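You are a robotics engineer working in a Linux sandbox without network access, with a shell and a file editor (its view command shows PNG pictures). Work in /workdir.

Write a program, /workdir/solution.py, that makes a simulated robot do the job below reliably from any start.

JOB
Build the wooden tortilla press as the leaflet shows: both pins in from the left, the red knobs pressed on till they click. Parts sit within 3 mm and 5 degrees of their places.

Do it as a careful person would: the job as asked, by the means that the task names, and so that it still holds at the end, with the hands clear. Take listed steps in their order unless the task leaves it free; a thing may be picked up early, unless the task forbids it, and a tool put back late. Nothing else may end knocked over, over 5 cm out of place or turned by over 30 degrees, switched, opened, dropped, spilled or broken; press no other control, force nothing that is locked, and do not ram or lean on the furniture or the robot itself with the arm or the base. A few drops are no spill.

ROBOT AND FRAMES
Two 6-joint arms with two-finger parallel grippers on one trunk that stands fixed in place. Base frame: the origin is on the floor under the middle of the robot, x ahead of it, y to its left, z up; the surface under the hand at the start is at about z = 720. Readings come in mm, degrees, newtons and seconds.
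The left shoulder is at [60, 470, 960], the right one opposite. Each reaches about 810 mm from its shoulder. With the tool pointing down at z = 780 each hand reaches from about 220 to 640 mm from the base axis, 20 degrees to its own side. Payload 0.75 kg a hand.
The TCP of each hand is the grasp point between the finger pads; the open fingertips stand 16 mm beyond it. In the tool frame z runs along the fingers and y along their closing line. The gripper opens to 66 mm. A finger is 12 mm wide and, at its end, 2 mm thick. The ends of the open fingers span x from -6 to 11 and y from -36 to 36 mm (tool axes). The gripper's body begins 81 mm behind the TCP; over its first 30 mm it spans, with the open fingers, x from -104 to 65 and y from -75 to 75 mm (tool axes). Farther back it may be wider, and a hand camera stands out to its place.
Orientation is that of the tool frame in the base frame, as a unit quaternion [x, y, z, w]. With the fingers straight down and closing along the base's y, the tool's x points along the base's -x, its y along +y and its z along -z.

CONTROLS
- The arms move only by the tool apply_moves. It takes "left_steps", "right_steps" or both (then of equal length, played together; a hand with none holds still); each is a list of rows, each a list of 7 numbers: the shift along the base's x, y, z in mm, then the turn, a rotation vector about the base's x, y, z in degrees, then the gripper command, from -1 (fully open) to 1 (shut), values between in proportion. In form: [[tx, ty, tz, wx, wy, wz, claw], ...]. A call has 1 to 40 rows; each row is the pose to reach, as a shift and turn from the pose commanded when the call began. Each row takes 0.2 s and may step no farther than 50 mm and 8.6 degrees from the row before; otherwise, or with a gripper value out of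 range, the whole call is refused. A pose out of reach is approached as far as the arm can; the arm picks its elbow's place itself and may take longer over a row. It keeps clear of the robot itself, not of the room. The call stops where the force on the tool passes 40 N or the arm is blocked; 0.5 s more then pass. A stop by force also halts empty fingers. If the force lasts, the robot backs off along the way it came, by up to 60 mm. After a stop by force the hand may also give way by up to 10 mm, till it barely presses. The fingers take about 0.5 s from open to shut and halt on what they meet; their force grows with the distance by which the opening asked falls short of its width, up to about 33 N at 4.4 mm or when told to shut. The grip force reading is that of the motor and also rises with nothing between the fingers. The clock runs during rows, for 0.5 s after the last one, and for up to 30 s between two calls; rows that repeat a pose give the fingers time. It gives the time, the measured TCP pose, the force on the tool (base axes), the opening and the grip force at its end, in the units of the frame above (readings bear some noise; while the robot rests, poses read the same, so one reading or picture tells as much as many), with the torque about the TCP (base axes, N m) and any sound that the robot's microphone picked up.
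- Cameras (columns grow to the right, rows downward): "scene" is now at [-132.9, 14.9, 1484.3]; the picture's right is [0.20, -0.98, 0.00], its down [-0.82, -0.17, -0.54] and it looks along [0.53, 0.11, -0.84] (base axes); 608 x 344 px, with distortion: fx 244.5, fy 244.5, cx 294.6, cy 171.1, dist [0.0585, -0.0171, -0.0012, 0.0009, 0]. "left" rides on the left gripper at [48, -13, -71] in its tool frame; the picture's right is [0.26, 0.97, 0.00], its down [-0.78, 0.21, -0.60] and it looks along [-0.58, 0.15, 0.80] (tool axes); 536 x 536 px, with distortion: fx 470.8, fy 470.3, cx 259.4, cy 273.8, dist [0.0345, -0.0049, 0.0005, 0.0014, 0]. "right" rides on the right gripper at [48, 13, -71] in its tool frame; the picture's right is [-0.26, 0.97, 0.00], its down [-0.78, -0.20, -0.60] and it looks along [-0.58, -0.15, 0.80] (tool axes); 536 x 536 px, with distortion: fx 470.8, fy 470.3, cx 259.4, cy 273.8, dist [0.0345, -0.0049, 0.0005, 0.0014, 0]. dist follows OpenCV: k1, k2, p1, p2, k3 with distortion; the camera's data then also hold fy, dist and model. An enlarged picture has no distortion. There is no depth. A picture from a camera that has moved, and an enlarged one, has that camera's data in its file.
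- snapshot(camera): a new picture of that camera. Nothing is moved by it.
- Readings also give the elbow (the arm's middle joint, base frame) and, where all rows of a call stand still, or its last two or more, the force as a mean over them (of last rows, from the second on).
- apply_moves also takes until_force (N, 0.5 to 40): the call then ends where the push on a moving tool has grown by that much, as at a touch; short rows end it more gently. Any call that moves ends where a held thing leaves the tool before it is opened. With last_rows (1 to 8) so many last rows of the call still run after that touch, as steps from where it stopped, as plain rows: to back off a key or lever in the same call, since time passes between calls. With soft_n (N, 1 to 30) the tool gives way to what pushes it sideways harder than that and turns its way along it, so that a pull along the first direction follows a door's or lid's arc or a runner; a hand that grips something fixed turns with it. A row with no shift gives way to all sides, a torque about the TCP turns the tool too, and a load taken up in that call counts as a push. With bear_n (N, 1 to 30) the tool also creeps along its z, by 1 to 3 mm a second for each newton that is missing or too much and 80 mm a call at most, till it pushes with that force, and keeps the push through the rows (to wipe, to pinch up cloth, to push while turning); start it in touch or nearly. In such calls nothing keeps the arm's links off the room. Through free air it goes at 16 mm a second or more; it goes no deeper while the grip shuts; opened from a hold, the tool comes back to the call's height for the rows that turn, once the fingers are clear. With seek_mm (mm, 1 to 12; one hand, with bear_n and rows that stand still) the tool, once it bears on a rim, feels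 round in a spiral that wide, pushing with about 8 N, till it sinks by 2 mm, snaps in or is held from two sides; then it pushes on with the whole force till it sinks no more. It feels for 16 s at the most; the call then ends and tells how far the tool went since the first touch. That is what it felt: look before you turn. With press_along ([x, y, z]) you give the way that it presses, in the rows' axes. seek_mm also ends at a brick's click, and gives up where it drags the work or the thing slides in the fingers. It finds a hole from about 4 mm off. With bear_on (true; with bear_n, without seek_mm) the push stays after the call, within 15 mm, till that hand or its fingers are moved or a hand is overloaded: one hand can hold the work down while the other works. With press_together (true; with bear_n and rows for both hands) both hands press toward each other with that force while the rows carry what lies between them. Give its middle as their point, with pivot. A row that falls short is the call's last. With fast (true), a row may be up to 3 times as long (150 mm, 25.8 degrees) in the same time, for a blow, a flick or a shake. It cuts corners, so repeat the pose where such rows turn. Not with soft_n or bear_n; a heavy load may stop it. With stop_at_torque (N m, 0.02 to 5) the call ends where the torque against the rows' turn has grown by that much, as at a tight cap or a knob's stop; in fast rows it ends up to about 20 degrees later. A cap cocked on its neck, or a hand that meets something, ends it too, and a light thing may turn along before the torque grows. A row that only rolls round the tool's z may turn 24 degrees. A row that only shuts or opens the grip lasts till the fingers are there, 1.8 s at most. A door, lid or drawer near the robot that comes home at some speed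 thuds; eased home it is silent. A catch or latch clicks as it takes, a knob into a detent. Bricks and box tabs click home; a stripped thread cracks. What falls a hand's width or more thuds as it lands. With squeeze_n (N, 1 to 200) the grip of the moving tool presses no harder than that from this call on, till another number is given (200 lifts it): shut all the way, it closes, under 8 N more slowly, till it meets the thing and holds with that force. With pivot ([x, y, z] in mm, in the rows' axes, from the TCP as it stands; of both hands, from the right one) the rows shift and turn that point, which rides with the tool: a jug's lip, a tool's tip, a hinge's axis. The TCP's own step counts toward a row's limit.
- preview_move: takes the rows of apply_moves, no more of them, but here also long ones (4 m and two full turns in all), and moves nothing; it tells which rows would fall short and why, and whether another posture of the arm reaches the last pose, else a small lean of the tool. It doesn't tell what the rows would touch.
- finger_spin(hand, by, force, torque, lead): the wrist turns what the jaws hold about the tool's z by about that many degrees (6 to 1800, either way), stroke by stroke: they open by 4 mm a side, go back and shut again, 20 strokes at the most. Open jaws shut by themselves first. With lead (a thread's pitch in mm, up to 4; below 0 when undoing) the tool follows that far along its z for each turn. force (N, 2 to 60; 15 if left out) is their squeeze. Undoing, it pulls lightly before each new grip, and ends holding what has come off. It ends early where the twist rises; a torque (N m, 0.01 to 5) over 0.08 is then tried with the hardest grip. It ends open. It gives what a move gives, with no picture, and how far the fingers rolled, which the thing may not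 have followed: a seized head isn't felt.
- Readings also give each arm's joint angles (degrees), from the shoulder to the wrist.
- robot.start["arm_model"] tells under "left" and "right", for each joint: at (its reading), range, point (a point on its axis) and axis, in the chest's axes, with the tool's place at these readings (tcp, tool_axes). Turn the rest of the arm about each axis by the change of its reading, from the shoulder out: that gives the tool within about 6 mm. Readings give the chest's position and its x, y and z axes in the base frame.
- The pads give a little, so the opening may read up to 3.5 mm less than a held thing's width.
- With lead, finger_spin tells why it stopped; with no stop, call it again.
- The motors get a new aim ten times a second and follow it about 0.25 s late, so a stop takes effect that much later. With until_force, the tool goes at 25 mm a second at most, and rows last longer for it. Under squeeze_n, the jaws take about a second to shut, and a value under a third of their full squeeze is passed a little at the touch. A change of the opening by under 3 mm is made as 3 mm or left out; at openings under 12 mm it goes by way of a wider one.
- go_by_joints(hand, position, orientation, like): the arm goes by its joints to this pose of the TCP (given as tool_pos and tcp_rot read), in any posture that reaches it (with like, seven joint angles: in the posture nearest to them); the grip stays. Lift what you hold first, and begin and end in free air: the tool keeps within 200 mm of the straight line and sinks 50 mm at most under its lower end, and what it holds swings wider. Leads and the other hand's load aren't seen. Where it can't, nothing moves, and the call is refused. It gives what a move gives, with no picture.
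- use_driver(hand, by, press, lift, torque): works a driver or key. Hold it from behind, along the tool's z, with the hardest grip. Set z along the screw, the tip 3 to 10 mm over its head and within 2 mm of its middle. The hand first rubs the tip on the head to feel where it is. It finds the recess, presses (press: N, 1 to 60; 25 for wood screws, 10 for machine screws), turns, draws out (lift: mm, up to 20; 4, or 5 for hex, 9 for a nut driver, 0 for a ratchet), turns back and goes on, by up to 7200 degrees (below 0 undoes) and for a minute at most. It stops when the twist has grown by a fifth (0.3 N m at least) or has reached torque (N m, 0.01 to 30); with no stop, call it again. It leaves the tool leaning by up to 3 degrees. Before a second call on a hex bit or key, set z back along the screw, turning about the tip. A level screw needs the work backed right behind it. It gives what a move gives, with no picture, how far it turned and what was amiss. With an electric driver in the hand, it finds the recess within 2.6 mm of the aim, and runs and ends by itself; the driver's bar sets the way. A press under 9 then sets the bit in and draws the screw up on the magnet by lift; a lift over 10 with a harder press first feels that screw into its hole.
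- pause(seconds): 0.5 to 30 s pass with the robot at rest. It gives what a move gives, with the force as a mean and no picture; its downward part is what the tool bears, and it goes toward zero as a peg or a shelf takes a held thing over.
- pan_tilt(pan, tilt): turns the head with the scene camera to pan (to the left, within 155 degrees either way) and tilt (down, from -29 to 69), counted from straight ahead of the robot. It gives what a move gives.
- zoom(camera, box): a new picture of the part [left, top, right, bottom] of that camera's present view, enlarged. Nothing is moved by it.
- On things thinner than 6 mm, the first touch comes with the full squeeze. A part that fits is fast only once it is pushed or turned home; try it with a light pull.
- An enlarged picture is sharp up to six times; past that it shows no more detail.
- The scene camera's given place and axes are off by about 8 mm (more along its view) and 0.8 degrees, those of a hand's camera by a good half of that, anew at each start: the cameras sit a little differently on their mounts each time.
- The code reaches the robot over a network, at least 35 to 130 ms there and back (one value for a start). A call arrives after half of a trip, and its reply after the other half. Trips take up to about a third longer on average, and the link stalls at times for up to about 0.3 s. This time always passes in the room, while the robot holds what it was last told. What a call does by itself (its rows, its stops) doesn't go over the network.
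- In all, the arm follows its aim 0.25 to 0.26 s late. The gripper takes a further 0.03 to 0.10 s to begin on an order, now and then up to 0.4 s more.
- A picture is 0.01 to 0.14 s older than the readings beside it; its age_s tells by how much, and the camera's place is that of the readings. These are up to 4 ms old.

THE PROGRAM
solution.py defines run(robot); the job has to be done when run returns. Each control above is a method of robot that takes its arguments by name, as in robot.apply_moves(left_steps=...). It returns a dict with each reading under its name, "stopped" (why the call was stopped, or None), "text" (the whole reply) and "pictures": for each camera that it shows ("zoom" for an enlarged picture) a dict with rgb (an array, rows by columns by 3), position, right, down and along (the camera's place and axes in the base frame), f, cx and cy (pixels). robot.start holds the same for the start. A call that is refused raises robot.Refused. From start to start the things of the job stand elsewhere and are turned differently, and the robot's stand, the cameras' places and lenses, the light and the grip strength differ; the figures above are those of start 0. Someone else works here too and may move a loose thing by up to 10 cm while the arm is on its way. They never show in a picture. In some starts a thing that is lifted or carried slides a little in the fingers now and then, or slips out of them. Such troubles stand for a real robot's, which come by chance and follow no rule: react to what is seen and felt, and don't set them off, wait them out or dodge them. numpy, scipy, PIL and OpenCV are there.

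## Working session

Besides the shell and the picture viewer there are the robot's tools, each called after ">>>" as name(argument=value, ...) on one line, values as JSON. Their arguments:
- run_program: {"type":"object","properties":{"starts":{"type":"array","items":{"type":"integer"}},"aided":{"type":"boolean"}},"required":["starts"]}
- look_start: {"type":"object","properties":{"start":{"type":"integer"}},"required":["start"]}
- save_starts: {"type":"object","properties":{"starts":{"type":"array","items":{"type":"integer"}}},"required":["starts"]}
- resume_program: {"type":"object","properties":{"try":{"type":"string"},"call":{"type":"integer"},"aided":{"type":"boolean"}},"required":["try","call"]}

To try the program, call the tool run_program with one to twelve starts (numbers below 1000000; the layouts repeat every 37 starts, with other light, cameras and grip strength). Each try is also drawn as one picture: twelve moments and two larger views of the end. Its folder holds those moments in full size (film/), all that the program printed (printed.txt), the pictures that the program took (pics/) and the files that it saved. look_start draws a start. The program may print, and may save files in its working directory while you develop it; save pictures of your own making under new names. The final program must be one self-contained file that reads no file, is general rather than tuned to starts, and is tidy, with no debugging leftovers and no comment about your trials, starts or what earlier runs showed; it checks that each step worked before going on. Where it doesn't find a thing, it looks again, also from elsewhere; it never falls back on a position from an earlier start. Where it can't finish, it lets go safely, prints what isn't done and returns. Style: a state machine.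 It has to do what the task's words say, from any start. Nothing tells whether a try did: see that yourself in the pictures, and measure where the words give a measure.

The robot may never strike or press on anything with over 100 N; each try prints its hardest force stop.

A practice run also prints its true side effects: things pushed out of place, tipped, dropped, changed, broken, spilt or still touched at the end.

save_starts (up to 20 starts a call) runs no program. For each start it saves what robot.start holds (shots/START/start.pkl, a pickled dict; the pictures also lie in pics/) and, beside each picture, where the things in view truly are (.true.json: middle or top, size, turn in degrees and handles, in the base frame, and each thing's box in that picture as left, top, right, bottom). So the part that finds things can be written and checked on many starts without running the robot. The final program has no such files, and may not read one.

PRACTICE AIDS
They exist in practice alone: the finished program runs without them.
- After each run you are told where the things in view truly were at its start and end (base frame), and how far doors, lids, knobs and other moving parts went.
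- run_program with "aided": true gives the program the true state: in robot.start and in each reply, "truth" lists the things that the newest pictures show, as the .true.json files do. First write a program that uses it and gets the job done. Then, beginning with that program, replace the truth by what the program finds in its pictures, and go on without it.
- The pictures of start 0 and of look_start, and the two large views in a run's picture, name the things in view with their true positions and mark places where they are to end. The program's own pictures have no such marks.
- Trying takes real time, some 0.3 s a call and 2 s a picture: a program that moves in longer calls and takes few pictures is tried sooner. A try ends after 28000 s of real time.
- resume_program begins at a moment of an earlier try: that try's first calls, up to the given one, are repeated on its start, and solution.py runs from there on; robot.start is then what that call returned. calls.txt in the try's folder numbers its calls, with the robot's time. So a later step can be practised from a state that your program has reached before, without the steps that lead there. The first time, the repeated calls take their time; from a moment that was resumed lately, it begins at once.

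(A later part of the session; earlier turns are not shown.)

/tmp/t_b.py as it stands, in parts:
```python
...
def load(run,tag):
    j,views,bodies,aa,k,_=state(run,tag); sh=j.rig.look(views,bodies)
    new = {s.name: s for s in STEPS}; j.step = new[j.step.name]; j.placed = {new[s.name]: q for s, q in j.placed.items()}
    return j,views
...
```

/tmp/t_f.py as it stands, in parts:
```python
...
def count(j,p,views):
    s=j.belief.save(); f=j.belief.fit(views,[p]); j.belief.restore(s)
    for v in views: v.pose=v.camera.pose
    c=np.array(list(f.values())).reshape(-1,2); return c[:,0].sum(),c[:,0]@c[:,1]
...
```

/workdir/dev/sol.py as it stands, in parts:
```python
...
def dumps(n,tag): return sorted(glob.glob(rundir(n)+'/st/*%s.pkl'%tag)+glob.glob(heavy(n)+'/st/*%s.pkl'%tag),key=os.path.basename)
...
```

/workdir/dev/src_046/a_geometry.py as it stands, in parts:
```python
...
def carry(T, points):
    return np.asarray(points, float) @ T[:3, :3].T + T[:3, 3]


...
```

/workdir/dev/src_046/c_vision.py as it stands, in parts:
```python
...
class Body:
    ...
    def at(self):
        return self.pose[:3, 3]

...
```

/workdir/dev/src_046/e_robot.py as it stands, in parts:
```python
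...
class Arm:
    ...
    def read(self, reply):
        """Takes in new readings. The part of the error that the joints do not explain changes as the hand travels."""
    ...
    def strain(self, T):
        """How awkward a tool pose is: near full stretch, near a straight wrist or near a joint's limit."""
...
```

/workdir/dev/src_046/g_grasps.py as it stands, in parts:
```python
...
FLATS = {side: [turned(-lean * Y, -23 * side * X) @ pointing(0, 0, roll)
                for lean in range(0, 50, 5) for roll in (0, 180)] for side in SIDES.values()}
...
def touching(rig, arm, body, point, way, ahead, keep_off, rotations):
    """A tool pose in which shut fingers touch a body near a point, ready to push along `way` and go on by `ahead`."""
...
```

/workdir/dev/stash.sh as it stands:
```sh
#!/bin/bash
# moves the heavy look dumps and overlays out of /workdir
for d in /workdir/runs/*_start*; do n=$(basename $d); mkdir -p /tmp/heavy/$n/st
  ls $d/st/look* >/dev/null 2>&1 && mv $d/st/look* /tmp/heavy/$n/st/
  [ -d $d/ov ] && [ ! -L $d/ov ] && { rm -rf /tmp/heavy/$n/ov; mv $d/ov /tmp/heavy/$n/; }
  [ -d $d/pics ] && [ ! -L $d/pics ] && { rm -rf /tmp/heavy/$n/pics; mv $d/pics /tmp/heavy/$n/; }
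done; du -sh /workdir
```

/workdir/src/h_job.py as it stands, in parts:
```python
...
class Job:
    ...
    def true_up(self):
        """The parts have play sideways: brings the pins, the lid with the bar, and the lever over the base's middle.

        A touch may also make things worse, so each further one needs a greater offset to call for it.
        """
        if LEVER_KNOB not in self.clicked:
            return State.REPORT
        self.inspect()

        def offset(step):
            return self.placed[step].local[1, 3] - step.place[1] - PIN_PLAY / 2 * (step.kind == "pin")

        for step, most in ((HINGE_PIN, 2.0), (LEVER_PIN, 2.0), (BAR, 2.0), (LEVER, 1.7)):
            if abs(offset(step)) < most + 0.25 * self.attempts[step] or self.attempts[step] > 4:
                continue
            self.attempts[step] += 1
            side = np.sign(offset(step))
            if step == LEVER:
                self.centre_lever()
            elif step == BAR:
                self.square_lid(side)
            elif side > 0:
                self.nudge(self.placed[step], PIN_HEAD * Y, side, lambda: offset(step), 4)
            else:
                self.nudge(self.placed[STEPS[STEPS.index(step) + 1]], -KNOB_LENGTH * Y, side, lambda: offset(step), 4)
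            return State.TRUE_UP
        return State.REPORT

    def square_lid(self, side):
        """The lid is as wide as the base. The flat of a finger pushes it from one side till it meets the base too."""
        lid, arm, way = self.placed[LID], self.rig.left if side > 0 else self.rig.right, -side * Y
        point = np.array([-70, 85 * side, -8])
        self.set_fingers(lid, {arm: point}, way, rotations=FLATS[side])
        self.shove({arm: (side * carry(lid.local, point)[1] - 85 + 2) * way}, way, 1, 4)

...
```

```bash
cd /workdir; cat > /tmp/tu.py <<'EOF'
import glob,re,sys,numpy as np
num=r'[-\d.]+'
for f in sorted(glob.glob('/workdir/runs/04[0-5]_*/dev.txt')):
    L=open(f).read().split('\n'); out=[]; on=False; lid=bar=None; first=False
    for l in L:
        if '===== true_up' in l or '===== report' in l: on=True; first=True; continue
        if not on: continue
        v=[float(x) for x in re.findall(r'-?\d+\.\d*',l)]
        if 'placed lid' in l: lid=v
        if 'placed pressure bar' in l: out.append('[lid %.1f bar %.1f]'%(lid[1]-25.1*np.radians(lid[5]),v[1]))
        if ' travel ' in l and first and v[2]<900: out.append('%s(z%.0f)'%(l.split()[3],v[2])); first=False
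        if 'TROUBLE' in l or 'STOP' in l: out.append('!'+l[12:60])
    if out: print(f.split('/')[3][:12],' '.join(out))
EOF
python3 /tmp/tu.py
```

```text
040_start113 [lid -0.5 bar -1.0] ! TROUBLE the bar is not where it was put ! TROUBLE crash Traceback (most recent call last) ! TROUBLE crash Traceback (most recent call last) ! TROUBLE crash Traceback (most recent call last) ! TROUBLE crash Traceback (most recent call last) ! TROUBLE crash Traceback (most recent call last) ! TROUBLE crash Traceback (most recent call last) ! TROUBLE crash Traceback (most recent call last) ! TROUBLE crash Traceback (most recent call last) ! TROUBLE crash Traceback (most recent call last) ! TROUBLE crash Traceback (most recent call last) ! TROUBLE crash Traceback (most recent call last) ! TROUBLE crash Traceback (most recent call last) ! TROUBLE crash Traceback (most recent call last) ! TROUBLE crash Traceback (most recent call last) ! TROUBLE crash Traceback (most recent call last)
040_start30 [lid -1.2 bar -0.5] [lid -1.1 bar -0.6]
040_start31 [lid -0.6 bar -0.3] [lid -0.2 bar 0.2]
040_start32 [lid -0.1 bar 0.1] [lid 0.1 bar 0.5]
040_start33 [lid 1.0 bar 1.0] [lid 0.9 bar 1.3]
040_start36 [lid 2.0 bar 2.0] l(z784) [lid 2.1 bar 2.3] r(z842) [lid 0.5 bar 0.7] [lid 0.3 bar 0.5]
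040_start80 [lid -0.3 bar -0.5] l(z848) [lid -0.8 bar -1.1] [lid -0.5 bar -0.6]
040_start83 [lid 0.2 bar 0.8] l(z785) [lid 1.9 bar 2.1] [lid 0.1 bar 0.4]
040_start89 [lid -1.5 bar -1.7] [lid -1.3 bar -1.0]
040_start93 [lid 0.5 bar -0.1] l(z845) [lid 0.1 bar -0.4] [lid 0.3 bar 0.1]
043_start35 [lid -0.8 bar -0.9] r(z844) [lid -0.4 bar 0.2] [lid -0.7 bar -0.5]
043_start54 [lid -0.7 bar -1.0] l(z848) [lid -0.8 bar -1.2] [lid -0.8 bar -1.8]
043_start59 [lid -1.6 bar -1.8] r(z786) [lid -1.7 bar -2.1] l(z842) [lid -0.6 bar -0.8] [lid -0.4 bar -0.8]
043_start60 [lid -0.1 bar 0.6] [lid 0.6 bar 1.6]
043_start61 [lid -1.6 bar -1.8] [lid -1.5 bar -1.4]
043_start63 [lid 0.4 bar 0.0] l(z846) [lid 0.2 bar -0.3] [lid 0.2 bar -0.1]
043_start64 [lid 0.2 bar 0.7] [lid 0.2 bar 1.6]
043_start65 [lid -0.5 bar 0.1] [lid -0.2 bar 0.9]
043_start66 [lid -1.5 bar -1.9] [lid -1.4 bar -1.7]
043_start71 [lid -1.8 bar -1.5] r(z842) [lid -1.4 bar -1.3] [lid -1.8 bar -1.2]
043_start72 [lid 0.4 bar 1.8] ! TROUBLE the left fingers cannot get at the lid [lid 0.5 bar 2.0] [lid 0.5 bar 2.1]
045_start38 [lid -2.1 bar -2.5] l(z850) [lid -1.6 bar -1.3] [lid -1.6 bar -1.2]
045_start46 [lid -2.2 bar -2.4] r(z788) [lid -2.1 bar -2.4] l(z840) [lid -0.5 bar -0.7] [lid -0.5 bar -0.3]
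045_start55 [lid -0.6 bar 0.1] r(z846) [lid -0.3 bar 0.2] [lid -0.7 bar 0.4]
045_start67 [lid -0.7 bar -0.9] [lid -0.5 bar 0.5]
045_start95 [lid 0.6 bar 0.7] [lid 0.6 bar 0.7]
```

```bash
cd /workdir; python3 - <<'EOF'
p='src/h_job.py'; s=open(p).read()
for a,b in (("(BAR, 2.0), (LEVER, 1.7)):","(LID, 1.2), (LEVER, 1.7)):"),("            elif step == BAR:\n                self.square_lid(side)","            elif step == LID:\n                self.square_lid(side)")):
    assert s.count(a)==1; s=s.replace(a,b)
open(p,'w').write(s)
EOF
diff -r dev/src_046 src; cd dev; cat > t_sq.py <<'EOF'
from sol import *
for run in sys.argv[1:]:
    j=pickle.load(open(dumps(run,'_report')[0],'rb')); lid=next(p for s,p in j.placed.items() if s.kind=='lid'); out=[]
    for side in (1,-1):
        arm=j.rig.left if side>0 else j.rig.right; point=np.array([-70,85*side,-8]); t=time.time()
        try:
            T=touching(j.rig,arm,lid,carry(lid.pose,point),-side*Y,0*X,[],FLATS[side]); out.append('%s ok strain %.1f'%(arm.name,arm.strain(T)))
        except Trouble as e: out.append('%s %s'%(arm.name,e))
    print(run,j.bench.board.at.round(),*out,flush=True)
EOF
timeout 500 python3 t_sq.py 43_72 43_71 43_59 43_60 43_61 43_63 43_64 43_65 43_66 43_35 43_54 45_95 45_38 45_67 45_46 45_55 40_30 40_31 40_32 40_33 40_36
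```

```text
diff -r dev/src_046/h_job.py src/h_job.py
935c935
<         for step, most in ((HINGE_PIN, 2.0), (LEVER_PIN, 2.0), (BAR, 2.0), (LEVER, 1.7)):
---
>         for step, most in ((HINGE_PIN, 2.0), (LEVER_PIN, 2.0), (LID, 1.2), (LEVER, 1.7)):
942c942
<             elif step == BAR:
---
>             elif step == LID:
43_72 [538. -40. 729.] left the left fingers cannot get at the lid right the right fingers cannot get at the lid
43_71 [539. -39. 727.] left the left fingers cannot get at the lid right ok strain 0.1
43_59 [582.  12. 725.] left the left fingers cannot get at the lid right the right fingers cannot get at the lid
43_60 [541. -42. 731.] left the left fingers cannot get at the lid right the right fingers cannot get at the lid
43_61 [538. -40. 728.] left the left fingers cannot get at the lid right ok strain 0.1
43_63 [588.  15. 729.] left the left fingers cannot get at the lid right the right fingers cannot get at the lid
43_64 [539. -43. 724.] left the left fingers cannot get at the lid right the right fingers cannot get at the lid
43_65 [539. -38. 728.] left the left fingers cannot get at the lid right the right fingers cannot get at the lid
43_66 [542. -40. 727.] left the left fingers cannot get at the lid right ok strain 0.1
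43_35 [536. -41. 729.] left the left fingers cannot get at the lid right ok strain 0.1
43_54 [590.  13. 732.] left the left fingers cannot get at the lid right ok strain 2.9
45_95 [578.  12. 725.] left ok strain 0.3 right the right fingers cannot get at the lid
45_38 [585.  10. 728.] left the left fingers cannot get at the lid right ok strain 0.5
45_67 [533. -37. 727.] left the left fingers cannot get at the lid right the right fingers cannot get at the lid
45_46 [585.   7. 726.] left the left fingers cannot get at the lid right the right fingers cannot get at the lid
45_55 [538. -41. 729.] left the left fingers cannot get at the lid right ok strain 0.1
40_30 [532. -36. 727.] left the left fingers cannot get at the lid right ok strain 0.1
40_31 [589.   5. 729.] left the left fingers cannot get at the lid right the right fingers cannot get at the lid
40_32 [524.   6. 725.] left the left fingers cannot get at the lid right the right fingers cannot get at the lid
40_33 [540.   9. 728.] left ok strain 0.1 right the right fingers cannot get at the lid
40_36 [588. -43. 728.] left the left fingers cannot get at the lid right the right fingers cannot get at the lid
```

```bash
cd /workdir/dev; sed -i 's|        try:|        lid.local=pose((14.5,1.2*side,0),-0.35*side*Z)\n        try:|' t_sq.py; timeout 500 python3 t_sq.py 43_72 43_71 43_59 43_60 43_63 43_66 43_54 45_95 45_38 45_67 45_46 45_55 40_31 40_32 40_33 40_36
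cd /workdir; cat src/[a-y]_*.py > solution.py; python3 -m py_compile solution.py && (cd dev; python3 undef.py | grep -v "unused local"); diff dev/final_046.py solution.py; sed -n '/def true_up/,/def square_lid/p' solution.py; cp solution.py dev/final_047.py
```

```text
43_72 [538. -40. 729.] left ok strain 0.3 right ok strain 0.1
43_71 [539. -39. 727.] left ok strain 0.3 right ok strain 0.1
43_59 [582.  12. 725.] left ok strain 0.3 right ok strain 0.5
43_60 [541. -42. 731.] left ok strain 0.3 right ok strain 0.1
43_63 [588.  15. 729.] left ok strain 0.3 right ok strain 0.4
43_66 [542. -40. 727.] left ok strain 0.2 right ok strain 0.1
43_54 [590.  13. 732.] left ok strain 0.3 right ok strain 0.5
45_95 [578.  12. 725.] left ok strain 0.3 right ok strain 0.4
45_38 [585.  10. 728.] left ok strain 0.3 right ok strain 0.5
45_67 [533. -37. 727.] left ok strain 0.3 right ok strain 0.1
45_46 [585.   7. 726.] left ok strain 0.3 right ok strain 0.4
45_55 [538. -41. 729.] left ok strain 0.3 right ok strain 0.1
40_31 [589.   5. 729.] left ok strain 0.3 right ok strain 0.5
40_32 [524.   6. 725.] left ok strain 0.1 right ok strain 0.1
40_33 [540.   9. 728.] left ok strain 0.1 right ok strain 0.1
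40_36 [588. -43. 728.] left ok strain 0.8 right ok strain 0.2
longest line 120 lines 2860
2795c2795
<         for step, most in ((HINGE_PIN, 2.0), (LEVER_PIN, 2.0), (BAR, 2.0), (LEVER, 1.7)):
---
>         for step, most in ((HINGE_PIN, 2.0), (LEVER_PIN, 2.0), (LID, 1.2), (LEVER, 1.7)):
2802c2802
<             elif step == BAR:
---
>             elif step == LID:
    def true_up(self):
        """The parts have play sideways: brings the pins, the lid with the bar, and the lever over the base's middle.

        A touch may also make things worse, so each further one needs a greater offset to call for it.
        """
        if LEVER_KNOB not in self.clicked:
            return State.REPORT
        self.inspect()

        def offset(step):
            return self.placed[step].local[1, 3] - step.place[1] - PIN_PLAY / 2 * (step.kind == "pin")

        for step, most in ((HINGE_PIN, 2.0), (LEVER_PIN, 2.0), (LID, 1.2), (LEVER, 1.7)):
            if abs(offset(step)) < most + 0.25 * self.attempts[step] or self.attempts[step] > 4:
                continue
            self.attempts[step] += 1
            side = np.sign(offset(step))
            if step == LEVER:
                self.centre_lever()
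            elif step == LID:
                self.square_lid(side)
            elif side > 0:
                self.nudge(self.placed[step], PIN_HEAD * Y, side, lambda: offset(step), 4)
            else:
                self.nudge(self.placed[STEPS[STEPS.index(step) + 1]], -KNOB_LENGTH * Y, side, lambda: offset(step), 4)
            return State.TRUE_UP
        return State.REPORT

    def square_lid(self, side):
```

>>> run_program(starts=[103,104,105,106,107,108,109,110,111,112,114,115])

```text
start 103: the program ran to its end; ended at 1294 s after 765 calls; force stops 0; side effects: none; picture: runs/047_start103/film.png
truly, at the start (base frame, mm): hinge block middle [682.0, 385.0, 749.0], turned 176.0 degrees; hinge block middle [569.0, 255.0, 758.0], turned -90.0 degrees; lever post middle [501.0, 255.0, 776.0], turned -90.0 degrees; lever post middle [450.0, 217.0, 776.0], turned 140.0 degrees; press lid middle [535.0, -370.0, 753.0], turned -90.0 degrees; pressure bar middle [518.0, 382.0, 736.0], turned 80.0 degrees; press lever middle [536.0, -235.0, 741.0], turned -90.0 degrees; steel pin middle [575.0, 144.0, 745.0], turned -2.0 degrees; steel pin middle [495.0, 144.0, 745.0], turned -2.0 degrees; red knob middle [575.0, -176.0, 743.0], turned -94.0 degrees; red knob middle [495.0, -176.0, 743.0], turned -93.0 degrees; press base middle [535.0, -40.0, 743.0], turned -90.0 degrees; tortilla press board middle [535.0, -40.0, 733.0], turned -90.0 degrees
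truly, at the end (base frame, mm): hinge block middle [637.0, -8.0, 772.0], turned 90.0 degrees; hinge block middle [637.0, -71.0, 772.0], turned -90.0 degrees; lever post middle [437.0, -68.0, 790.0], turned -90.0 degrees; lever post middle [437.0, -13.0, 790.0], turned 89.0 degrees; press lid middle [552.0, -41.0, 781.0], turned -90.0 degrees; pressure bar middle [526.0, -41.0, 802.0], turned 91.0 degrees; press lever middle [538.0, -41.0, 821.0], turned -90.0 degrees; steel pin middle [437.0, -38.0, 820.0], turned -180.0 degrees; steel pin middle [637.0, -37.0, 784.0], turned -180.0 degrees; red knob middle [437.0, -93.0, 820.0], turned 180.0 degrees; red knob middle [637.0, -92.0, 784.0], turned -180.0 degrees; yellow t-shirt middle [535.0, -582.0, 758.0], its own corners (two of the hem, then the upper outer ends) [[537.0, -655.0, 721.0], [527.0, -594.0, 721.0], [621.0, -527.0, 721.0], [455.0, -636.0, 721.0]], the middle of its top edge [537.0, -502.0, 732.0], 18% lying open
The tortilla press is built.

start 104: the program ran to its end; ended at 1322 s after 796 calls; force stops 0; side effects: none; picture: runs/047_start104/film.png
truly, at the start (base frame, mm): hinge block middle [639.0, 381.0, 758.0], turned -58.0 degrees; hinge block middle [569.0, 255.0, 758.0], turned -90.0 degrees; lever post middle [501.0, 255.0, 776.0], turned -90.0 degrees; lever post middle [445.0, 220.0, 776.0], turned 68.0 degrees; press lid middle [535.0, -370.0, 753.0], turned -90.0 degrees; pressure bar middle [467.0, 374.0, 736.0], turned 18.0 degrees; press lever middle [536.0, -235.0, 741.0], turned -90.0 degrees; steel pin middle [575.0, 144.0, 745.0], turned -2.0 degrees; steel pin middle [495.0, 144.0, 745.0], turned -2.0 degrees; red knob middle [575.0, -176.0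, 743.0], turned -94.0 degrees; red knob middle [495.0, -176.0, 743.0], turned -93.0 degrees; press base middle [535.0, -40.0, 743.0], turned -90.0 degrees; tortilla press board middle [535.0, -40.0, 733.0], turned -90.0 degrees
truly, at the end (base frame, mm): hinge block middle [638.0, -73.0, 772.0], turned -90.0 degrees; hinge block middle [638.0, -9.0, 772.0], turned -90.0 degrees; lever post middle [438.0, -69.0, 790.0], turned -90.0 degrees; lever post middle [438.0, -14.0, 790.0], turned 89.0 degrees; press lid middle [553.0, -41.0, 781.0], turned -90.0 degrees; pressure bar middle [527.0, -41.0, 802.0], turned 91.0 degrees; press lever middle [538.0, -42.0, 821.0], turned -91.0 degrees; steel pin middle [438.0, -39.0, 820.0], turned -180.0 degrees; steel pin middle [637.0, -38.0, 784.0], turned 0.0 degrees; red knob middle [438.0, -94.0, 820.0], turned -180.0 degrees; red knob middle [638.0, -93.0, 784.0], turned 180.0 degrees; yellow t-shirt middle [535.0, -582.0, 758.0], its own corners (two of the hem, then the upper outer ends) [[537.0, -655.0, 721.0], [527.0, -594.0, 721.0], [621.0, -527.0, 721.0], [455.0, -636.0, 721.0]], the middle of its top edge [537.0, -502.0, 732.0], 18% lying open
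The tortilla press is built.

start 105: the program ran to its end; ended at 1497 s after 894 calls; force stops 0; side effects: none; picture: runs/047_start105/film.png
truly, at the start (base frame, mm): hinge block middle [732.0, 260.0, 749.0], turned -176.0 degrees; hinge block middle [619.0, 305.0, 758.0], turned -90.0 degrees; lever post middle [551.0, 305.0, 776.0], turned -90.0 degrees; lever post middle [494.0, 239.0, 776.0], turned -22.0 degrees; press lid middle [586.0, -320.0, 753.0], turned -90.0 degrees; pressure bar middle [632.0, 405.0, 736.0], turned 9.0 degrees; press lever middle [586.0, -185.0, 741.0], turned -90.0 degrees; steel pin middle [625.0, 194.0, 745.0], turned -2.0 degrees; steel pin middle [545.0, 194.0, 745.0], turned -2.0 degrees; red knob middle [625.0, -125.0, 743.0], turned -94.0 degrees; red knob middle [545.0, -125.0, 743.0], turned -93.0 degrees; press base middle [585.0, 10.0, 743.0], turned -90.0 degrees; tortilla press board middle [585.0, 10.0, 733.0], turned -90.0 degrees
truly, at the end (base frame, mm): hinge block middle [686.0, 41.0, 772.0], turned 90.0 degrees; hinge block middle [686.0, -22.0, 772.0], turned -90.0 degrees; lever post middle [486.0, 37.0, 790.0], turned -89.0 degrees; lever post middle [486.0, -18.0, 790.0], turned -90.0 degrees; press lid middle [601.0, 10.0, 781.0], turned -90.0 degrees; pressure bar middle [575.0, 10.0, 802.0], turned 90.0 degrees; press lever middle [587.0, 11.0, 821.0], turned -89.0 degrees; steel pin middle [486.0, 13.0, 820.0], turned -180.0 degrees; steel pin middle [685.0, 12.0, 784.0], turned 0.0 degrees; red knob middle [486.0, -43.0, 820.0], turned -180.0 degrees; red knob middle [685.0, -43.0, 784.0], turned 0.0 degrees; yellow t-shirt middle [585.0, -532.0, 758.0], its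 own corners (two of the hem, then the upper outer ends) [[587.0, -605.0, 721.0], [577.0, -544.0, 721.0], [671.0, -477.0, 721.0], [505.0, -586.0, 721.0]], the middle of its top edge [587.0, -452.0, 732.0], 18% lying open
The tortilla press is built.

start 106: the program ran to its end; ended at 1565 s after 905 calls; force stops 0; side effects: none; picture: runs/047_start106/film.png
truly, at the start (base frame, mm): hinge block middle [655.0, 243.0, 758.0], turned -10.0 degrees; hinge block middle [569.0, 305.0, 758.0], turned -90.0 degrees; lever post middle [501.0, 305.0, 776.0], turned -90.0 degrees; lever post middle [432.0, 226.0, 776.0], turned -130.0 degrees; press lid middle [535.0, -320.0, 753.0], turned -90.0 degrees; pressure bar middle [540.0, 439.0, 736.0], turned -7.0 degrees; press lever middle [536.0, -185.0, 741.0], turned -90.0 degrees; steel pin middle [575.0, 194.0, 745.0], turned -2.0 degrees; steel pin middle [495.0, 194.0, 745.0], turned -2.0 degrees; red knob middle [575.0, -126.0, 743.0], turned -94.0 degrees; red knob middle [495.0, -126.0, 743.0], turned -93.0 degrees; press base middle [535.0, 10.0, 743.0], turned -90.0 degrees; tortilla press board middle [535.0, 10.0, 733.0], turned -90.0 degrees
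truly, at the end (base frame, mm): hinge block middle [638.0, -21.0, 772.0], turned -90.0 degrees; hinge block middle [638.0, 42.0, 772.0], turned -90.0 degrees; lever post middle [438.0, -18.0, 790.0], turned -90.0 degrees; lever post middle [438.0, 37.0, 790.0], turned 90.0 degrees; press lid middle [552.0, 10.0, 781.0], turned -90.0 degrees; pressure bar middle [527.0, 10.0, 802.0], turned -89.0 degrees; press lever middle [538.0, 10.0, 821.0], turned -90.0 degrees; steel pin middle [437.0, 13.0, 820.0], turned 0.0 degrees; steel pin middle [637.0, 13.0, 784.0], turned 0.0 degrees; red knob middle [437.0, -43.0, 820.0], turned 0.0 degrees; red knob middle [637.0, -43.0, 784.0], turned 0.0 degrees; yellow t-shirt middle [535.0, -532.0, 758.0], its own corners (two of the hem, then the upper outer ends) [[537.0, -605.0, 721.0], [527.0, -544.0, 721.0], [621.0, -477.0, 721.0], [455.0, -586.0, 721.0]], the middle of its top edge [537.0, -452.0, 732.0], 18% lying open
The tortilla press is built.

start 107: the program ran to its end; ended at 1583 s after 884 calls; force stops 0; side effects: none; picture: runs/047_start107/film.png
truly, at the start (base frame, mm): hinge block middle [552.0, 415.0, 758.0], turned -109.0 degrees; hinge block middle [569.0, 305.0, 758.0], turned -90.0 degrees; lever post middle [501.0, 305.0, 776.0], turned -90.0 degrees; lever post middle [441.0, 223.0, 776.0], turned -99.0 degrees; press lid middle [536.0, -320.0, 753.0], turned -90.0 degrees; pressure bar middle [624.0, 437.0, 736.0], turned -24.0 degrees; press lever middle [536.0, -185.0, 741.0], turned -90.0 degrees; steel pin middle [575.0, 194.0, 745.0], turned -2.0 degrees; steel pin middle [495.0, 194.0, 745.0], turned -2.0 degrees; red knob middle [575.0, -125.0, 743.0],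 turned -94.0 degrees; red knob middle [495.0, -125.0, 743.0], turned -93.0 degrees; press base middle [535.0, 10.0, 743.0], turned -90.0 degrees; tortilla press board middle [535.0, 10.0, 733.0], turned -90.0 degrees
truly, at the end (base frame, mm): hinge block middle [638.0, -21.0, 772.0], turned -90.0 degrees; hinge block middle [638.0, 41.0, 772.0], turned -90.0 degrees; lever post middle [438.0, 37.0, 790.0], turned -90.0 degrees; lever post middle [438.0, -18.0, 790.0], turned -90.0 degrees; press lid middle [552.0, 11.0, 781.0], turned -90.0 degrees; pressure bar middle [527.0, 11.0, 802.0], turned -90.0 degrees; press lever middle [537.0, 9.0, 821.0], turned -91.0 degrees; steel pin middle [437.0, 13.0, 820.0], turned 180.0 degrees; steel pin middle [637.0, 13.0, 784.0], turned 0.0 degrees; red knob middle [437.0, -43.0, 820.0], turned -1.0 degrees; red knob middle [637.0, -43.0, 784.0], turned 180.0 degrees; yellow t-shirt middle [535.0, -532.0, 758.0], its own corners (two of the hem, then the upper outer ends) [[537.0, -605.0, 721.0], [527.0, -544.0, 721.0], [621.0, -477.0, 721.0], [455.0, -586.0, 721.0]], the middle of its top edge [537.0, -452.0, 732.0], 18% lying open
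The tortilla press is built.

start 108: the program ran to its end; ended at 1436 s after 815 calls; force stops 0; side effects: none; picture: runs/047_start108/film.png
truly, at the start (base frame, mm): hinge block middle [584.0, 371.0, 758.0], turned -14.0 degrees; hinge block middle [569.0, 255.0, 758.0], turned -90.0 degrees; lever post middle [501.0, 255.0, 776.0], turned -90.0 degrees; lever post middle [435.0, 255.0, 776.0], turned -90.0 degrees; press lid middle [535.0, -370.0, 753.0], turned -90.0 degrees; pressure bar middle [479.0, 383.0, 736.0], turned 46.0 degrees; press lever middle [536.0, -235.0, 741.0], turned -90.0 degrees; steel pin middle [575.0, 144.0, 745.0], turned -2.0 degrees; steel pin middle [495.0, 144.0, 745.0], turned -2.0 degrees; red knob middle [575.0, -176.0, 743.0], turned -94.0 degrees; red knob middle [495.0, -176.0, 743.0], turned -93.0 degrees; press base middle [535.0, -40.0, 743.0], turned -90.0 degrees; tortilla press board middle [535.0, -40.0, 733.0], turned -90.0 degrees
truly, at the end (base frame, mm): hinge block middle [638.0, -9.0, 772.0], turned -90.0 degrees; hinge block middle [638.0, -72.0, 772.0], turned -90.0 degrees; lever post middle [438.0, -13.0, 790.0], turned -90.0 degrees; lever post middle [438.0, -68.0, 790.0], turned -90.0 degrees; press lid middle [553.0, -41.0, 781.0], turned -89.0 degrees; pressure bar middle [528.0, -42.0, 802.0], turned 91.0 degrees; press lever middle [538.0, -42.0, 821.0], turned -91.0 degrees; steel pin middle [438.0, -38.0, 820.0], turned 180.0 degrees; steel pin middle [638.0, -38.0, 784.0], turned 0.0 degrees; red knob middle [438.0, -93.0, 820.0], turned 180.0 degrees; red knob middle [637.0, -93.0, 784.0], turned 0.0 degrees; yellow t-shirt middle [535.0, -582.0, 758.0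], its own corners (two of the hem, then the upper outer ends) [[537.0, -655.0, 721.0], [527.0, -594.0, 721.0], [621.0, -527.0, 721.0], [455.0, -636.0, 721.0]], the middle of its top edge [537.0, -502.0, 732.0], 18% lying open
The tortilla press is built.

start 109: the program ran to its end; ended at 1699 s after 913 calls; force stops 0; side effects: none; picture: runs/047_start109/film.png
truly, at the start (base frame, mm): hinge block middle [738.0, 285.0, 736.0], turned 97.0 degrees; hinge block middle [569.0, 255.0, 758.0], turned -90.0 degrees; lever post middle [501.0, 255.0, 776.0], turned -90.0 degrees; lever post middle [435.0, 255.0, 776.0], turned -90.0 degrees; press lid middle [535.0, -370.0, 753.0], turned -90.0 degrees; pressure bar middle [548.0, 398.0, 735.0], turned 175.0 degrees; press lever middle [536.0, -235.0, 741.0], turned -90.0 degrees; steel pin middle [575.0, 144.0, 745.0], turned -151.0 degrees; steel pin middle [495.0, 144.0, 745.0], turned -178.0 degrees; red knob middle [575.0, -176.0, 743.0], turned -90.0 degrees; red knob middle [495.0, -175.0, 743.0], turned -91.0 degrees; press base middle [535.0, -40.0, 743.0], turned -90.0 degrees; tortilla press board middle [535.0, -40.0, 733.0], turned -90.0 degrees
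truly, at the end (base frame, mm): hinge block middle [638.0, -9.0, 772.0], turned -90.0 degrees; hinge block middle [639.0, -72.0, 772.0], turned -90.0 degrees; lever post middle [438.0, -13.0, 790.0], turned -90.0 degrees; lever post middle [439.0, -68.0, 790.0], turned -90.0 degrees; press lid middle [553.0, -41.0, 781.0], turned -89.0 degrees; pressure bar middle [528.0, -41.0, 802.0], turned -89.0 degrees; press lever middle [539.0, -41.0, 821.0], turned -90.0 degrees; steel pin middle [438.0, -37.0, 820.0], turned 180.0 degrees; steel pin middle [638.0, -38.0, 784.0], turned 0.0 degrees; red knob middle [438.0, -93.0, 820.0], turned 180.0 degrees; red knob middle [638.0, -93.0, 784.0], turned 0.0 degrees; yellow t-shirt middle [535.0, -582.0, 758.0], its own corners (two of the hem, then the upper outer ends) [[537.0, -655.0, 721.0], [527.0, -594.0, 721.0], [621.0, -527.0, 721.0], [455.0, -636.0, 721.0]], the middle of its top edge [537.0, -502.0, 732.0], 18% lying open
pick (left hinge block): no grasp suits the block
pick (left hinge block): no grasp suits the block
The tortilla press is built.

start 110: the program ran to its end; ended at 1424 s after 875 calls; force stops 0; side effects: none; picture: runs/047_start110/film.png
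truly, at the start (base frame, mm): hinge block middle [692.0, 310.0, 758.0], turned 148.0 degrees; hinge block middle [619.0, 255.0, 758.0], turned -90.0 degrees; lever post middle [551.0, 255.0, 776.0], turned -90.0 degrees; lever post middle [485.0, 255.0, 776.0], turned -90.0 degrees; press lid middle [586.0, -370.0, 753.0], turned -90.0 degrees; pressure bar middle [609.0, 405.0, 734.0], turned -131.0 degrees; press lever middle [586.0, -235.0, 741.0], turned -90.0 degrees; steel pin middle [625.0, 144.0, 745.0], turned -1.0 degrees; steel pin middle [545.0, 144.0, 745.0], turned -1.0 degrees; red knob middle [625.0, -175.0, 743.0], turned -91.0 degrees; red knob middle [545.0, -175.0, 743.0], turned -90.0 degrees; press base middle [585.0, -40.0, 743.0], turned -90.0 degrees; tortilla press board middle [585.0, -40.0, 733.0], turned -90.0 degrees
truly, at the end (base frame, mm): hinge block middle [687.0, -71.0, 772.0], turned 90.0 degrees; hinge block middle [687.0, -8.0, 772.0], turned -90.0 degrees; lever post middle [487.0, -13.0, 790.0], turned -90.0 degrees; lever post middle [487.0, -68.0, 790.0], turned -89.0 degrees; press lid middle [602.0, -40.0, 781.0], turned -90.0 degrees; pressure bar middle [577.0, -41.0, 802.0], turned -90.0 degrees; press lever middle [589.0, -41.0, 821.0], turned -90.0 degrees; steel pin middle [487.0, -37.0, 820.0], turned -179.0 degrees; steel pin middle [686.0, -37.0, 784.0], turned -180.0 degrees; red knob middle [488.0, -93.0, 820.0], turned -179.0 degrees; red knob middle [687.0, -93.0, 784.0], turned 0.0 degrees; yellow t-shirt middle [585.0, -582.0, 758.0], its own corners (two of the hem, then the upper outer ends) [[587.0, -655.0, 721.0], [577.0, -594.0, 721.0], [671.0, -527.0, 721.0], [505.0, -636.0, 721.0]], the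 middle of its top edge [587.0, -502.0, 732.0], 18% lying open
The tortilla press is built.

start 111: the program ran to its end; ended at 1585 s after 936 calls; force stops 0; side effects: none; picture: runs/047_start111/film.png
truly, at the start (base frame, mm): hinge block middle [714.0, 270.0, 758.0], turned 37.0 degrees; hinge block middle [619.0, 305.0, 758.0], turned -90.0 degrees; lever post middle [503.0, 222.0, 776.0], turned -96.0 degrees; lever post middle [485.0, 305.0, 776.0], turned -90.0 degrees; press lid middle [585.0, -320.0, 753.0], turned -90.0 degrees; pressure bar middle [646.0, 423.0, 736.0], turned -21.0 degrees; press lever middle [586.0, -185.0, 741.0], turned -90.0 degrees; steel pin middle [625.0, 194.0, 745.0], turned -2.0 degrees; steel pin middle [545.0, 194.0, 745.0], turned -2.0 degrees; red knob middle [625.0, -126.0, 743.0], turned -94.0 degrees; red knob middle [545.0, -126.0, 743.0], turned -93.0 degrees; press base middle [585.0, 10.0, 743.0], turned -90.0 degrees; tortilla press board middle [585.0, 10.0, 733.0], turned -90.0 degrees
truly, at the end (base frame, mm): hinge block middle [687.0, 42.0, 772.0], turned 90.0 degrees; hinge block middle [687.0, -21.0, 772.0], turned -90.0 degrees; lever post middle [487.0, -17.0, 790.0], turned -90.0 degrees; lever post middle [487.0, 37.0, 790.0], turned -90.0 degrees; press lid middle [602.0, 11.0, 781.0], turned -90.0 degrees; pressure bar middle [577.0, 11.0, 802.0], turned -90.0 degrees; press lever middle [587.0, 9.0, 821.0], turned -90.0 degrees; steel pin middle [487.0, 13.0, 820.0], turned 180.0 degrees; steel pin middle [686.0, 13.0, 784.0], turned 0.0 degrees; red knob middle [486.0, -42.0, 820.0], turned 180.0 degrees; red knob middle [686.0, -42.0, 784.0], turned 0.0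 degrees; yellow t-shirt middle [585.0, -532.0, 758.0], its own corners (two of the hem, then the upper outer ends) [[587.0, -605.0, 721.0], [577.0, -544.0, 721.0], [671.0, -477.0, 721.0], [505.0, -586.0, 721.0]], the middle of its top edge [587.0, -452.0, 732.0], 18% lying open
The tortilla press is built.

start 112: the program ran to its end; ended at 1876 s after 1151 calls; force stops 5, the hardest at 40 N; side effects: none; picture: runs/047_start112/film.png
truly, at the start (base frame, mm): hinge block middle [732.0, 252.0, 749.0], turned -5.0 degrees; hinge block middle [619.0, 305.0, 758.0], turned -90.0 degrees; lever post middle [551.0, 305.0, 776.0], turned -90.0 degrees; lever post middle [492.0, 264.0, 776.0], turned 70.0 degrees; press lid middle [586.0, -320.0, 753.0], turned -90.0 degrees; pressure bar middle [614.0, 436.0, 736.0], turned -104.0 degrees; press lever middle [586.0, -185.0, 741.0], turned -90.0 degrees; steel pin middle [625.0, 194.0, 745.0], turned -2.0 degrees; steel pin middle [545.0, 194.0, 745.0], turned -2.0 degrees; red knob middle [625.0, -125.0, 743.0], turned -94.0 degrees; red knob middle [545.0, -125.0, 743.0], turned -93.0 degrees; press base middle [585.0, 10.0, 743.0], turned -90.0 degrees; tortilla press board middle [585.0, 10.0, 733.0], turned -90.0 degrees
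truly, at the end (base frame, mm): hinge block middle [688.0, 40.0, 772.0], turned -90.0 degrees; hinge block middle [688.0, -23.0, 772.0], turned -90.0 degrees; lever post middle [489.0, -20.0, 790.0], turned -89.0 degrees; lever post middle [488.0, 35.0, 790.0], turned 90.0 degrees; press lid middle [603.0, 8.0, 781.0], turned -90.0 degrees; pressure bar middle [578.0, 8.0, 802.0], turned -89.0 degrees; press lever middle [589.0, 8.0, 821.0], turned -90.0 degrees; steel pin middle [488.0, 11.0, 820.0], turned -179.0 degrees; steel pin middle [688.0, 11.0, 784.0], turned -180.0 degrees; red knob middle [489.0, -44.0, 820.0], turned -179.0 degrees; red knob middle [688.0, -44.0, 784.0], turned -180.0 degrees; yellow t-shirt middle [585.0, -532.0, 758.0], its own corners (two of the hem, then the upper outer ends) [[587.0, -605.0, 721.0], [577.0, -544.0, 721.0], [671.0, -477.0, 721.0], [505.0, -586.0, 721.0]], the middle of its top edge [587.0, -452.0, 732.0], 18% lying open
The tortilla press is built.

start 114: the program ran to its end; ended at 1763 s after 1020 calls; force stops 0; side effects: none; picture: runs/047_start114/film.png
truly, at the start (base frame, mm): hinge block middle [668.0, 347.0, 758.0], turned -157.0 degrees; hinge block middle [569.0, 305.0, 758.0], turned -90.0 degrees; lever post middle [501.0, 305.0, 776.0], turned -90.0 degrees; lever post middle [435.0, 305.0, 776.0], turned -90.0 degrees; press lid middle [535.0, -320.0, 753.0], turned -90.0 degrees; pressure bar middle [532.0, 444.0, 735.0], turned -42.0 degrees; press lever middle [536.0, -185.0, 741.0], turned -90.0 degrees; steel pin middle [575.0, 194.0, 745.0], turned -2.0 degrees; steel pin middle [495.0, 194.0, 745.0], turned -2.0 degrees; red knob middle [575.0, -126.0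, 743.0], turned -91.0 degrees; red knob middle [495.0, -125.0, 743.0], turned -90.0 degrees; press base middle [535.0, 10.0, 743.0], turned -90.0 degrees; tortilla press board middle [535.0, 10.0, 733.0], turned -90.0 degrees
truly, at the end (base frame, mm): hinge block middle [639.0, -23.0, 772.0], turned 90.0 degrees; hinge block middle [639.0, 40.0, 772.0], turned -90.0 degrees; lever post middle [439.0, 37.0, 790.0], turned -90.0 degrees; lever post middle [439.0, -18.0, 790.0], turned -91.0 degrees; press lid middle [553.0, 9.0, 781.0], turned -90.0 degrees; pressure bar middle [528.0, 8.0, 802.0], turned -90.0 degrees; press lever middle [538.0, 9.0, 821.0], turned -90.0 degrees; steel pin middle [438.0, 12.0, 820.0], turned -180.0 degrees; steel pin middle [638.0, 12.0, 784.0], turned 0.0 degrees; red knob middle [438.0, -43.0, 820.0], turned -180.0 degrees; red knob middle [638.0, -44.0, 784.0], turned 180.0 degrees; yellow t-shirt middle [535.0, -532.0, 758.0], its own corners (two of the hem, then the upper outer ends) [[537.0, -605.0, 721.0], [527.0, -544.0, 721.0], [621.0, -477.0, 721.0], [455.0, -586.0, 721.0]], the middle of its top edge [537.0, -452.0, 732.0], 18% lying open
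drawing back: the right hand met something
mate (lid): the lid has slipped from the fingers
mate (lid): the right hand met something on its way
mate (lid): the lid has slipped from the fingers
The tortilla press is built.

start 115: the program ran to its end; ended at 1631 s after 978 calls; force stops 1, the hardest at 40 N; side effects: none; picture: runs/047_start115/film.png
truly, at the start (base frame, mm): hinge block middle [599.0, 404.0, 758.0], turned 162.0 degrees; hinge block middle [487.0, 223.0, 758.0], turned 122.0 degrees; lever post middle [551.0, 305.0, 776.0], turned -90.0 degrees; lever post middle [485.0, 305.0, 776.0], turned -90.0 degrees; press lid middle [585.0, -320.0, 753.0], turned -90.0 degrees; pressure bar middle [679.0, 388.0, 736.0], turned 142.0 degrees; press lever middle [586.0, -185.0, 741.0], turned -90.0 degrees; steel pin middle [625.0, 194.0, 745.0], turned -2.0 degrees; steel pin middle [545.0, 194.0, 745.0], turned -2.0 degrees; red knob middle [625.0, -126.0, 743.0], turned -94.0 degrees; red knob middle [545.0, -126.0, 743.0], turned -93.0 degrees; press base middle [585.0, 10.0, 743.0], turned -90.0 degrees; tortilla press board middle [585.0, 10.0, 733.0], turned -90.0 degrees
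truly, at the end (base frame, mm): hinge block middle [687.0, -21.0, 772.0], turned 90.0 degrees; hinge block middle [687.0, 41.0, 772.0], turned -90.0 degrees; lever post middle [487.0, 37.0, 790.0], turned -90.0 degrees; lever post middle [487.0, -18.0, 790.0], turned -90.0 degrees; press lid middle [601.0, 10.0, 781.0], turned -90.0 degrees; pressure bar middle [576.0, 11.0, 802.0], turned 90.0 degrees; press lever middle [587.0, 11.0, 821.0], turned -89.0 degrees; steel pin middle [486.0, 12.0, 820.0], turned -180.0 degrees; steel pin middle [686.0, 13.0, 784.0], turned -180.0 degrees; red knob middle [486.0, -43.0, 820.0], turned -180.0 degrees; red knob middle [686.0, -43.0, 784.0], turned 0.0 degrees; yellow t-shirt middle [585.0, -532.0, 758.0], its own corners (two of the hem, then the upper outer ends) [[587.0, -605.0, 721.0], [577.0, -544.0, 721.0], [671.0, -477.0, 721.0], [505.0, -586.0, 721.0]], the middle of its top edge [587.0, -452.0, 732.0], 18% lying open
The tortilla press is built.
```

```bash
cd /workdir; dev/stash.sh; cmp solution.py dev/final_047.py && cmp solution.py runs/047_start115/solution.py && echo "solution.py is the version that was run"
python3 - <<'EOF'
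import numpy as np
E={103:((535,-40),[(637,-71,772),(637,-8,772),(437,-68,790),(437,-13,790),(552,-41,781),(526,-41,802),(538,-41,821),(637,-37,784),(437,-38,820),(637,-92,784),(437,-93,820)]),
104:((535,-40),[(638,-73,772),(638,-9,772),(438,-69,790),(438,-14,790),(553,-41,781),(527,-41,802),(538,-42,821),(637,-38,784),(438,-39,820),(638,-93,784),(438,-94,820)]),
105:((585,10),[(686,-22,772),(686,41,772),(486,-18,790),(486,37,790),(601,10,781),(575,10,802),(587,11,821),(685,12,784),(486,13,820),(685,-43,784),(486,-43,820)]),
106:((535,10),[(638,-21,772),(638,42,772),(438,-18,790),(438,37,790),(552,10,781),(527,10,802),(538,10,821),(637,13,784),(437,13,820),(637,-43,784),(437,-43,820)]),
107:((535,10),[(638,-21,772),(638,41,772),(438,-18,790),(438,37,790),(552,11,781),(527,11,802),(537,9,821),(637,13,784),(437,13,820),(637,-43,784),(437,-43,820)]),
108:((535,-40),[(638,-72,772),(638,-9,772),(438,-68,790),(438,-13,790),(553,-41,781),(528,-42,802),(538,-42,821),(638,-38,784),(438,-38,820),(637,-93,784),(438,-93,820)]),
109:((535,-40),[(639,-72,772),(638,-9,772),(439,-68,790),(438,-13,790),(553,-41,781),(528,-41,802),(539,-41,821),(638,-38,784),(438,-37,820),(638,-93,784),(438,-93,820)]),
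110:((585,-40),[(687,-71,772),(687,-8,772),(487,-68,790),(487,-13,790),(602,-40,781),(577,-41,802),(589,-41,821),(686,-37,784),(487,-37,820),(687,-93,784),(488,-93,820)]),
111:((585,10),[(687,-21,772),(687,42,772),(487,-17,790),(487,37,790),(602,11,781),(577,11,802),(587,9,821),(686,13,784),(487,13,820),(686,-42,784),(486,-42,820)]),
112:((585,10),[(688,-23,772),(688,40,772),(489,-20,790),(488,35,790),(603,8,781),(578,8,802),(589,8,821),(688,11,784),(488,11,820),(688,-44,784),(489,-44,820)]),
114:((535,10),[(639,-23,772),(639,40,772),(439,-18,790),(439,37,790),(553,9,781),(528,8,802),(538,9,821),(638,12,784),(438,12,820),(638,-44,784),(438,-43,820)]),
115:((585,10),[(687,-21,772),(687,41,772),(487,-18,790),(487,37,790),(601,10,781),(576,11,802),(587,11,821),(686,13,784),(486,12,820),(686,-43,784),(486,-43,820)])}
N=np.array([(685,-21.5,772),(685,41.5,772),(485,-17.5,790),(485,37.5,790),(601,10,781),(576,10,802),(586,10,821),(685,12.3,784),(485,12.3,820.5),(685,-43.3,784),(485,-43.3,820.5)])-(585,10,0)
names='bR bL pR pL lid bar lever hpin lpin hknob lknob'.split()
for s,(b,P) in E.items():
    d=np.array(P)-(*b,0)-N; sh=d[:4].mean(0); r=np.linalg.norm(d-sh,axis=1)
    print(s,'whole press shifted %.1f'%np.linalg.norm(sh),'worst part vs base %.1f %s'%(r.max(),names[r.argmax()]))
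EOF
for s in 112 114 115; do echo "== $s"; grep -vE "^[0-9]+ [0-9.]+ s [a-z_]+$" runs/047_start$s/calls.txt | cut -c1-200 | head -12; done
grep -nE "_say|_DEV|_CFG|pickle|open\(|truth" solution.py | head
```

```text
1.3G	/workdir
solution.py is the version that was run
103 whole press shifted 2.0 worst part vs base 2.2 bar
104 whole press shifted 3.2 worst part vs base 2.0 bar
105 whole press shifted 1.1 worst part vs base 2.1 bar
106 whole press shifted 3.0 worst part vs base 2.0 lid
107 whole press shifted 3.0 worst part vs base 2.4 lid
108 whole press shifted 3.0 worst part vs base 1.8 bar
109 whole press shifted 3.5 worst part vs base 1.6 lid
110 whole press shifted 2.0 worst part vs base 1.4 bar
111 whole press shifted 2.0 worst part vs base 1.6 lever
112 whole press shifted 3.8 worst part vs base 1.6 lknob
114 whole press shifted 4.1 worst part vs base 2.2 bar
115 whole press shifted 2.0 worst part vs base 2.4 bar
== 112
== 114
== 115
```

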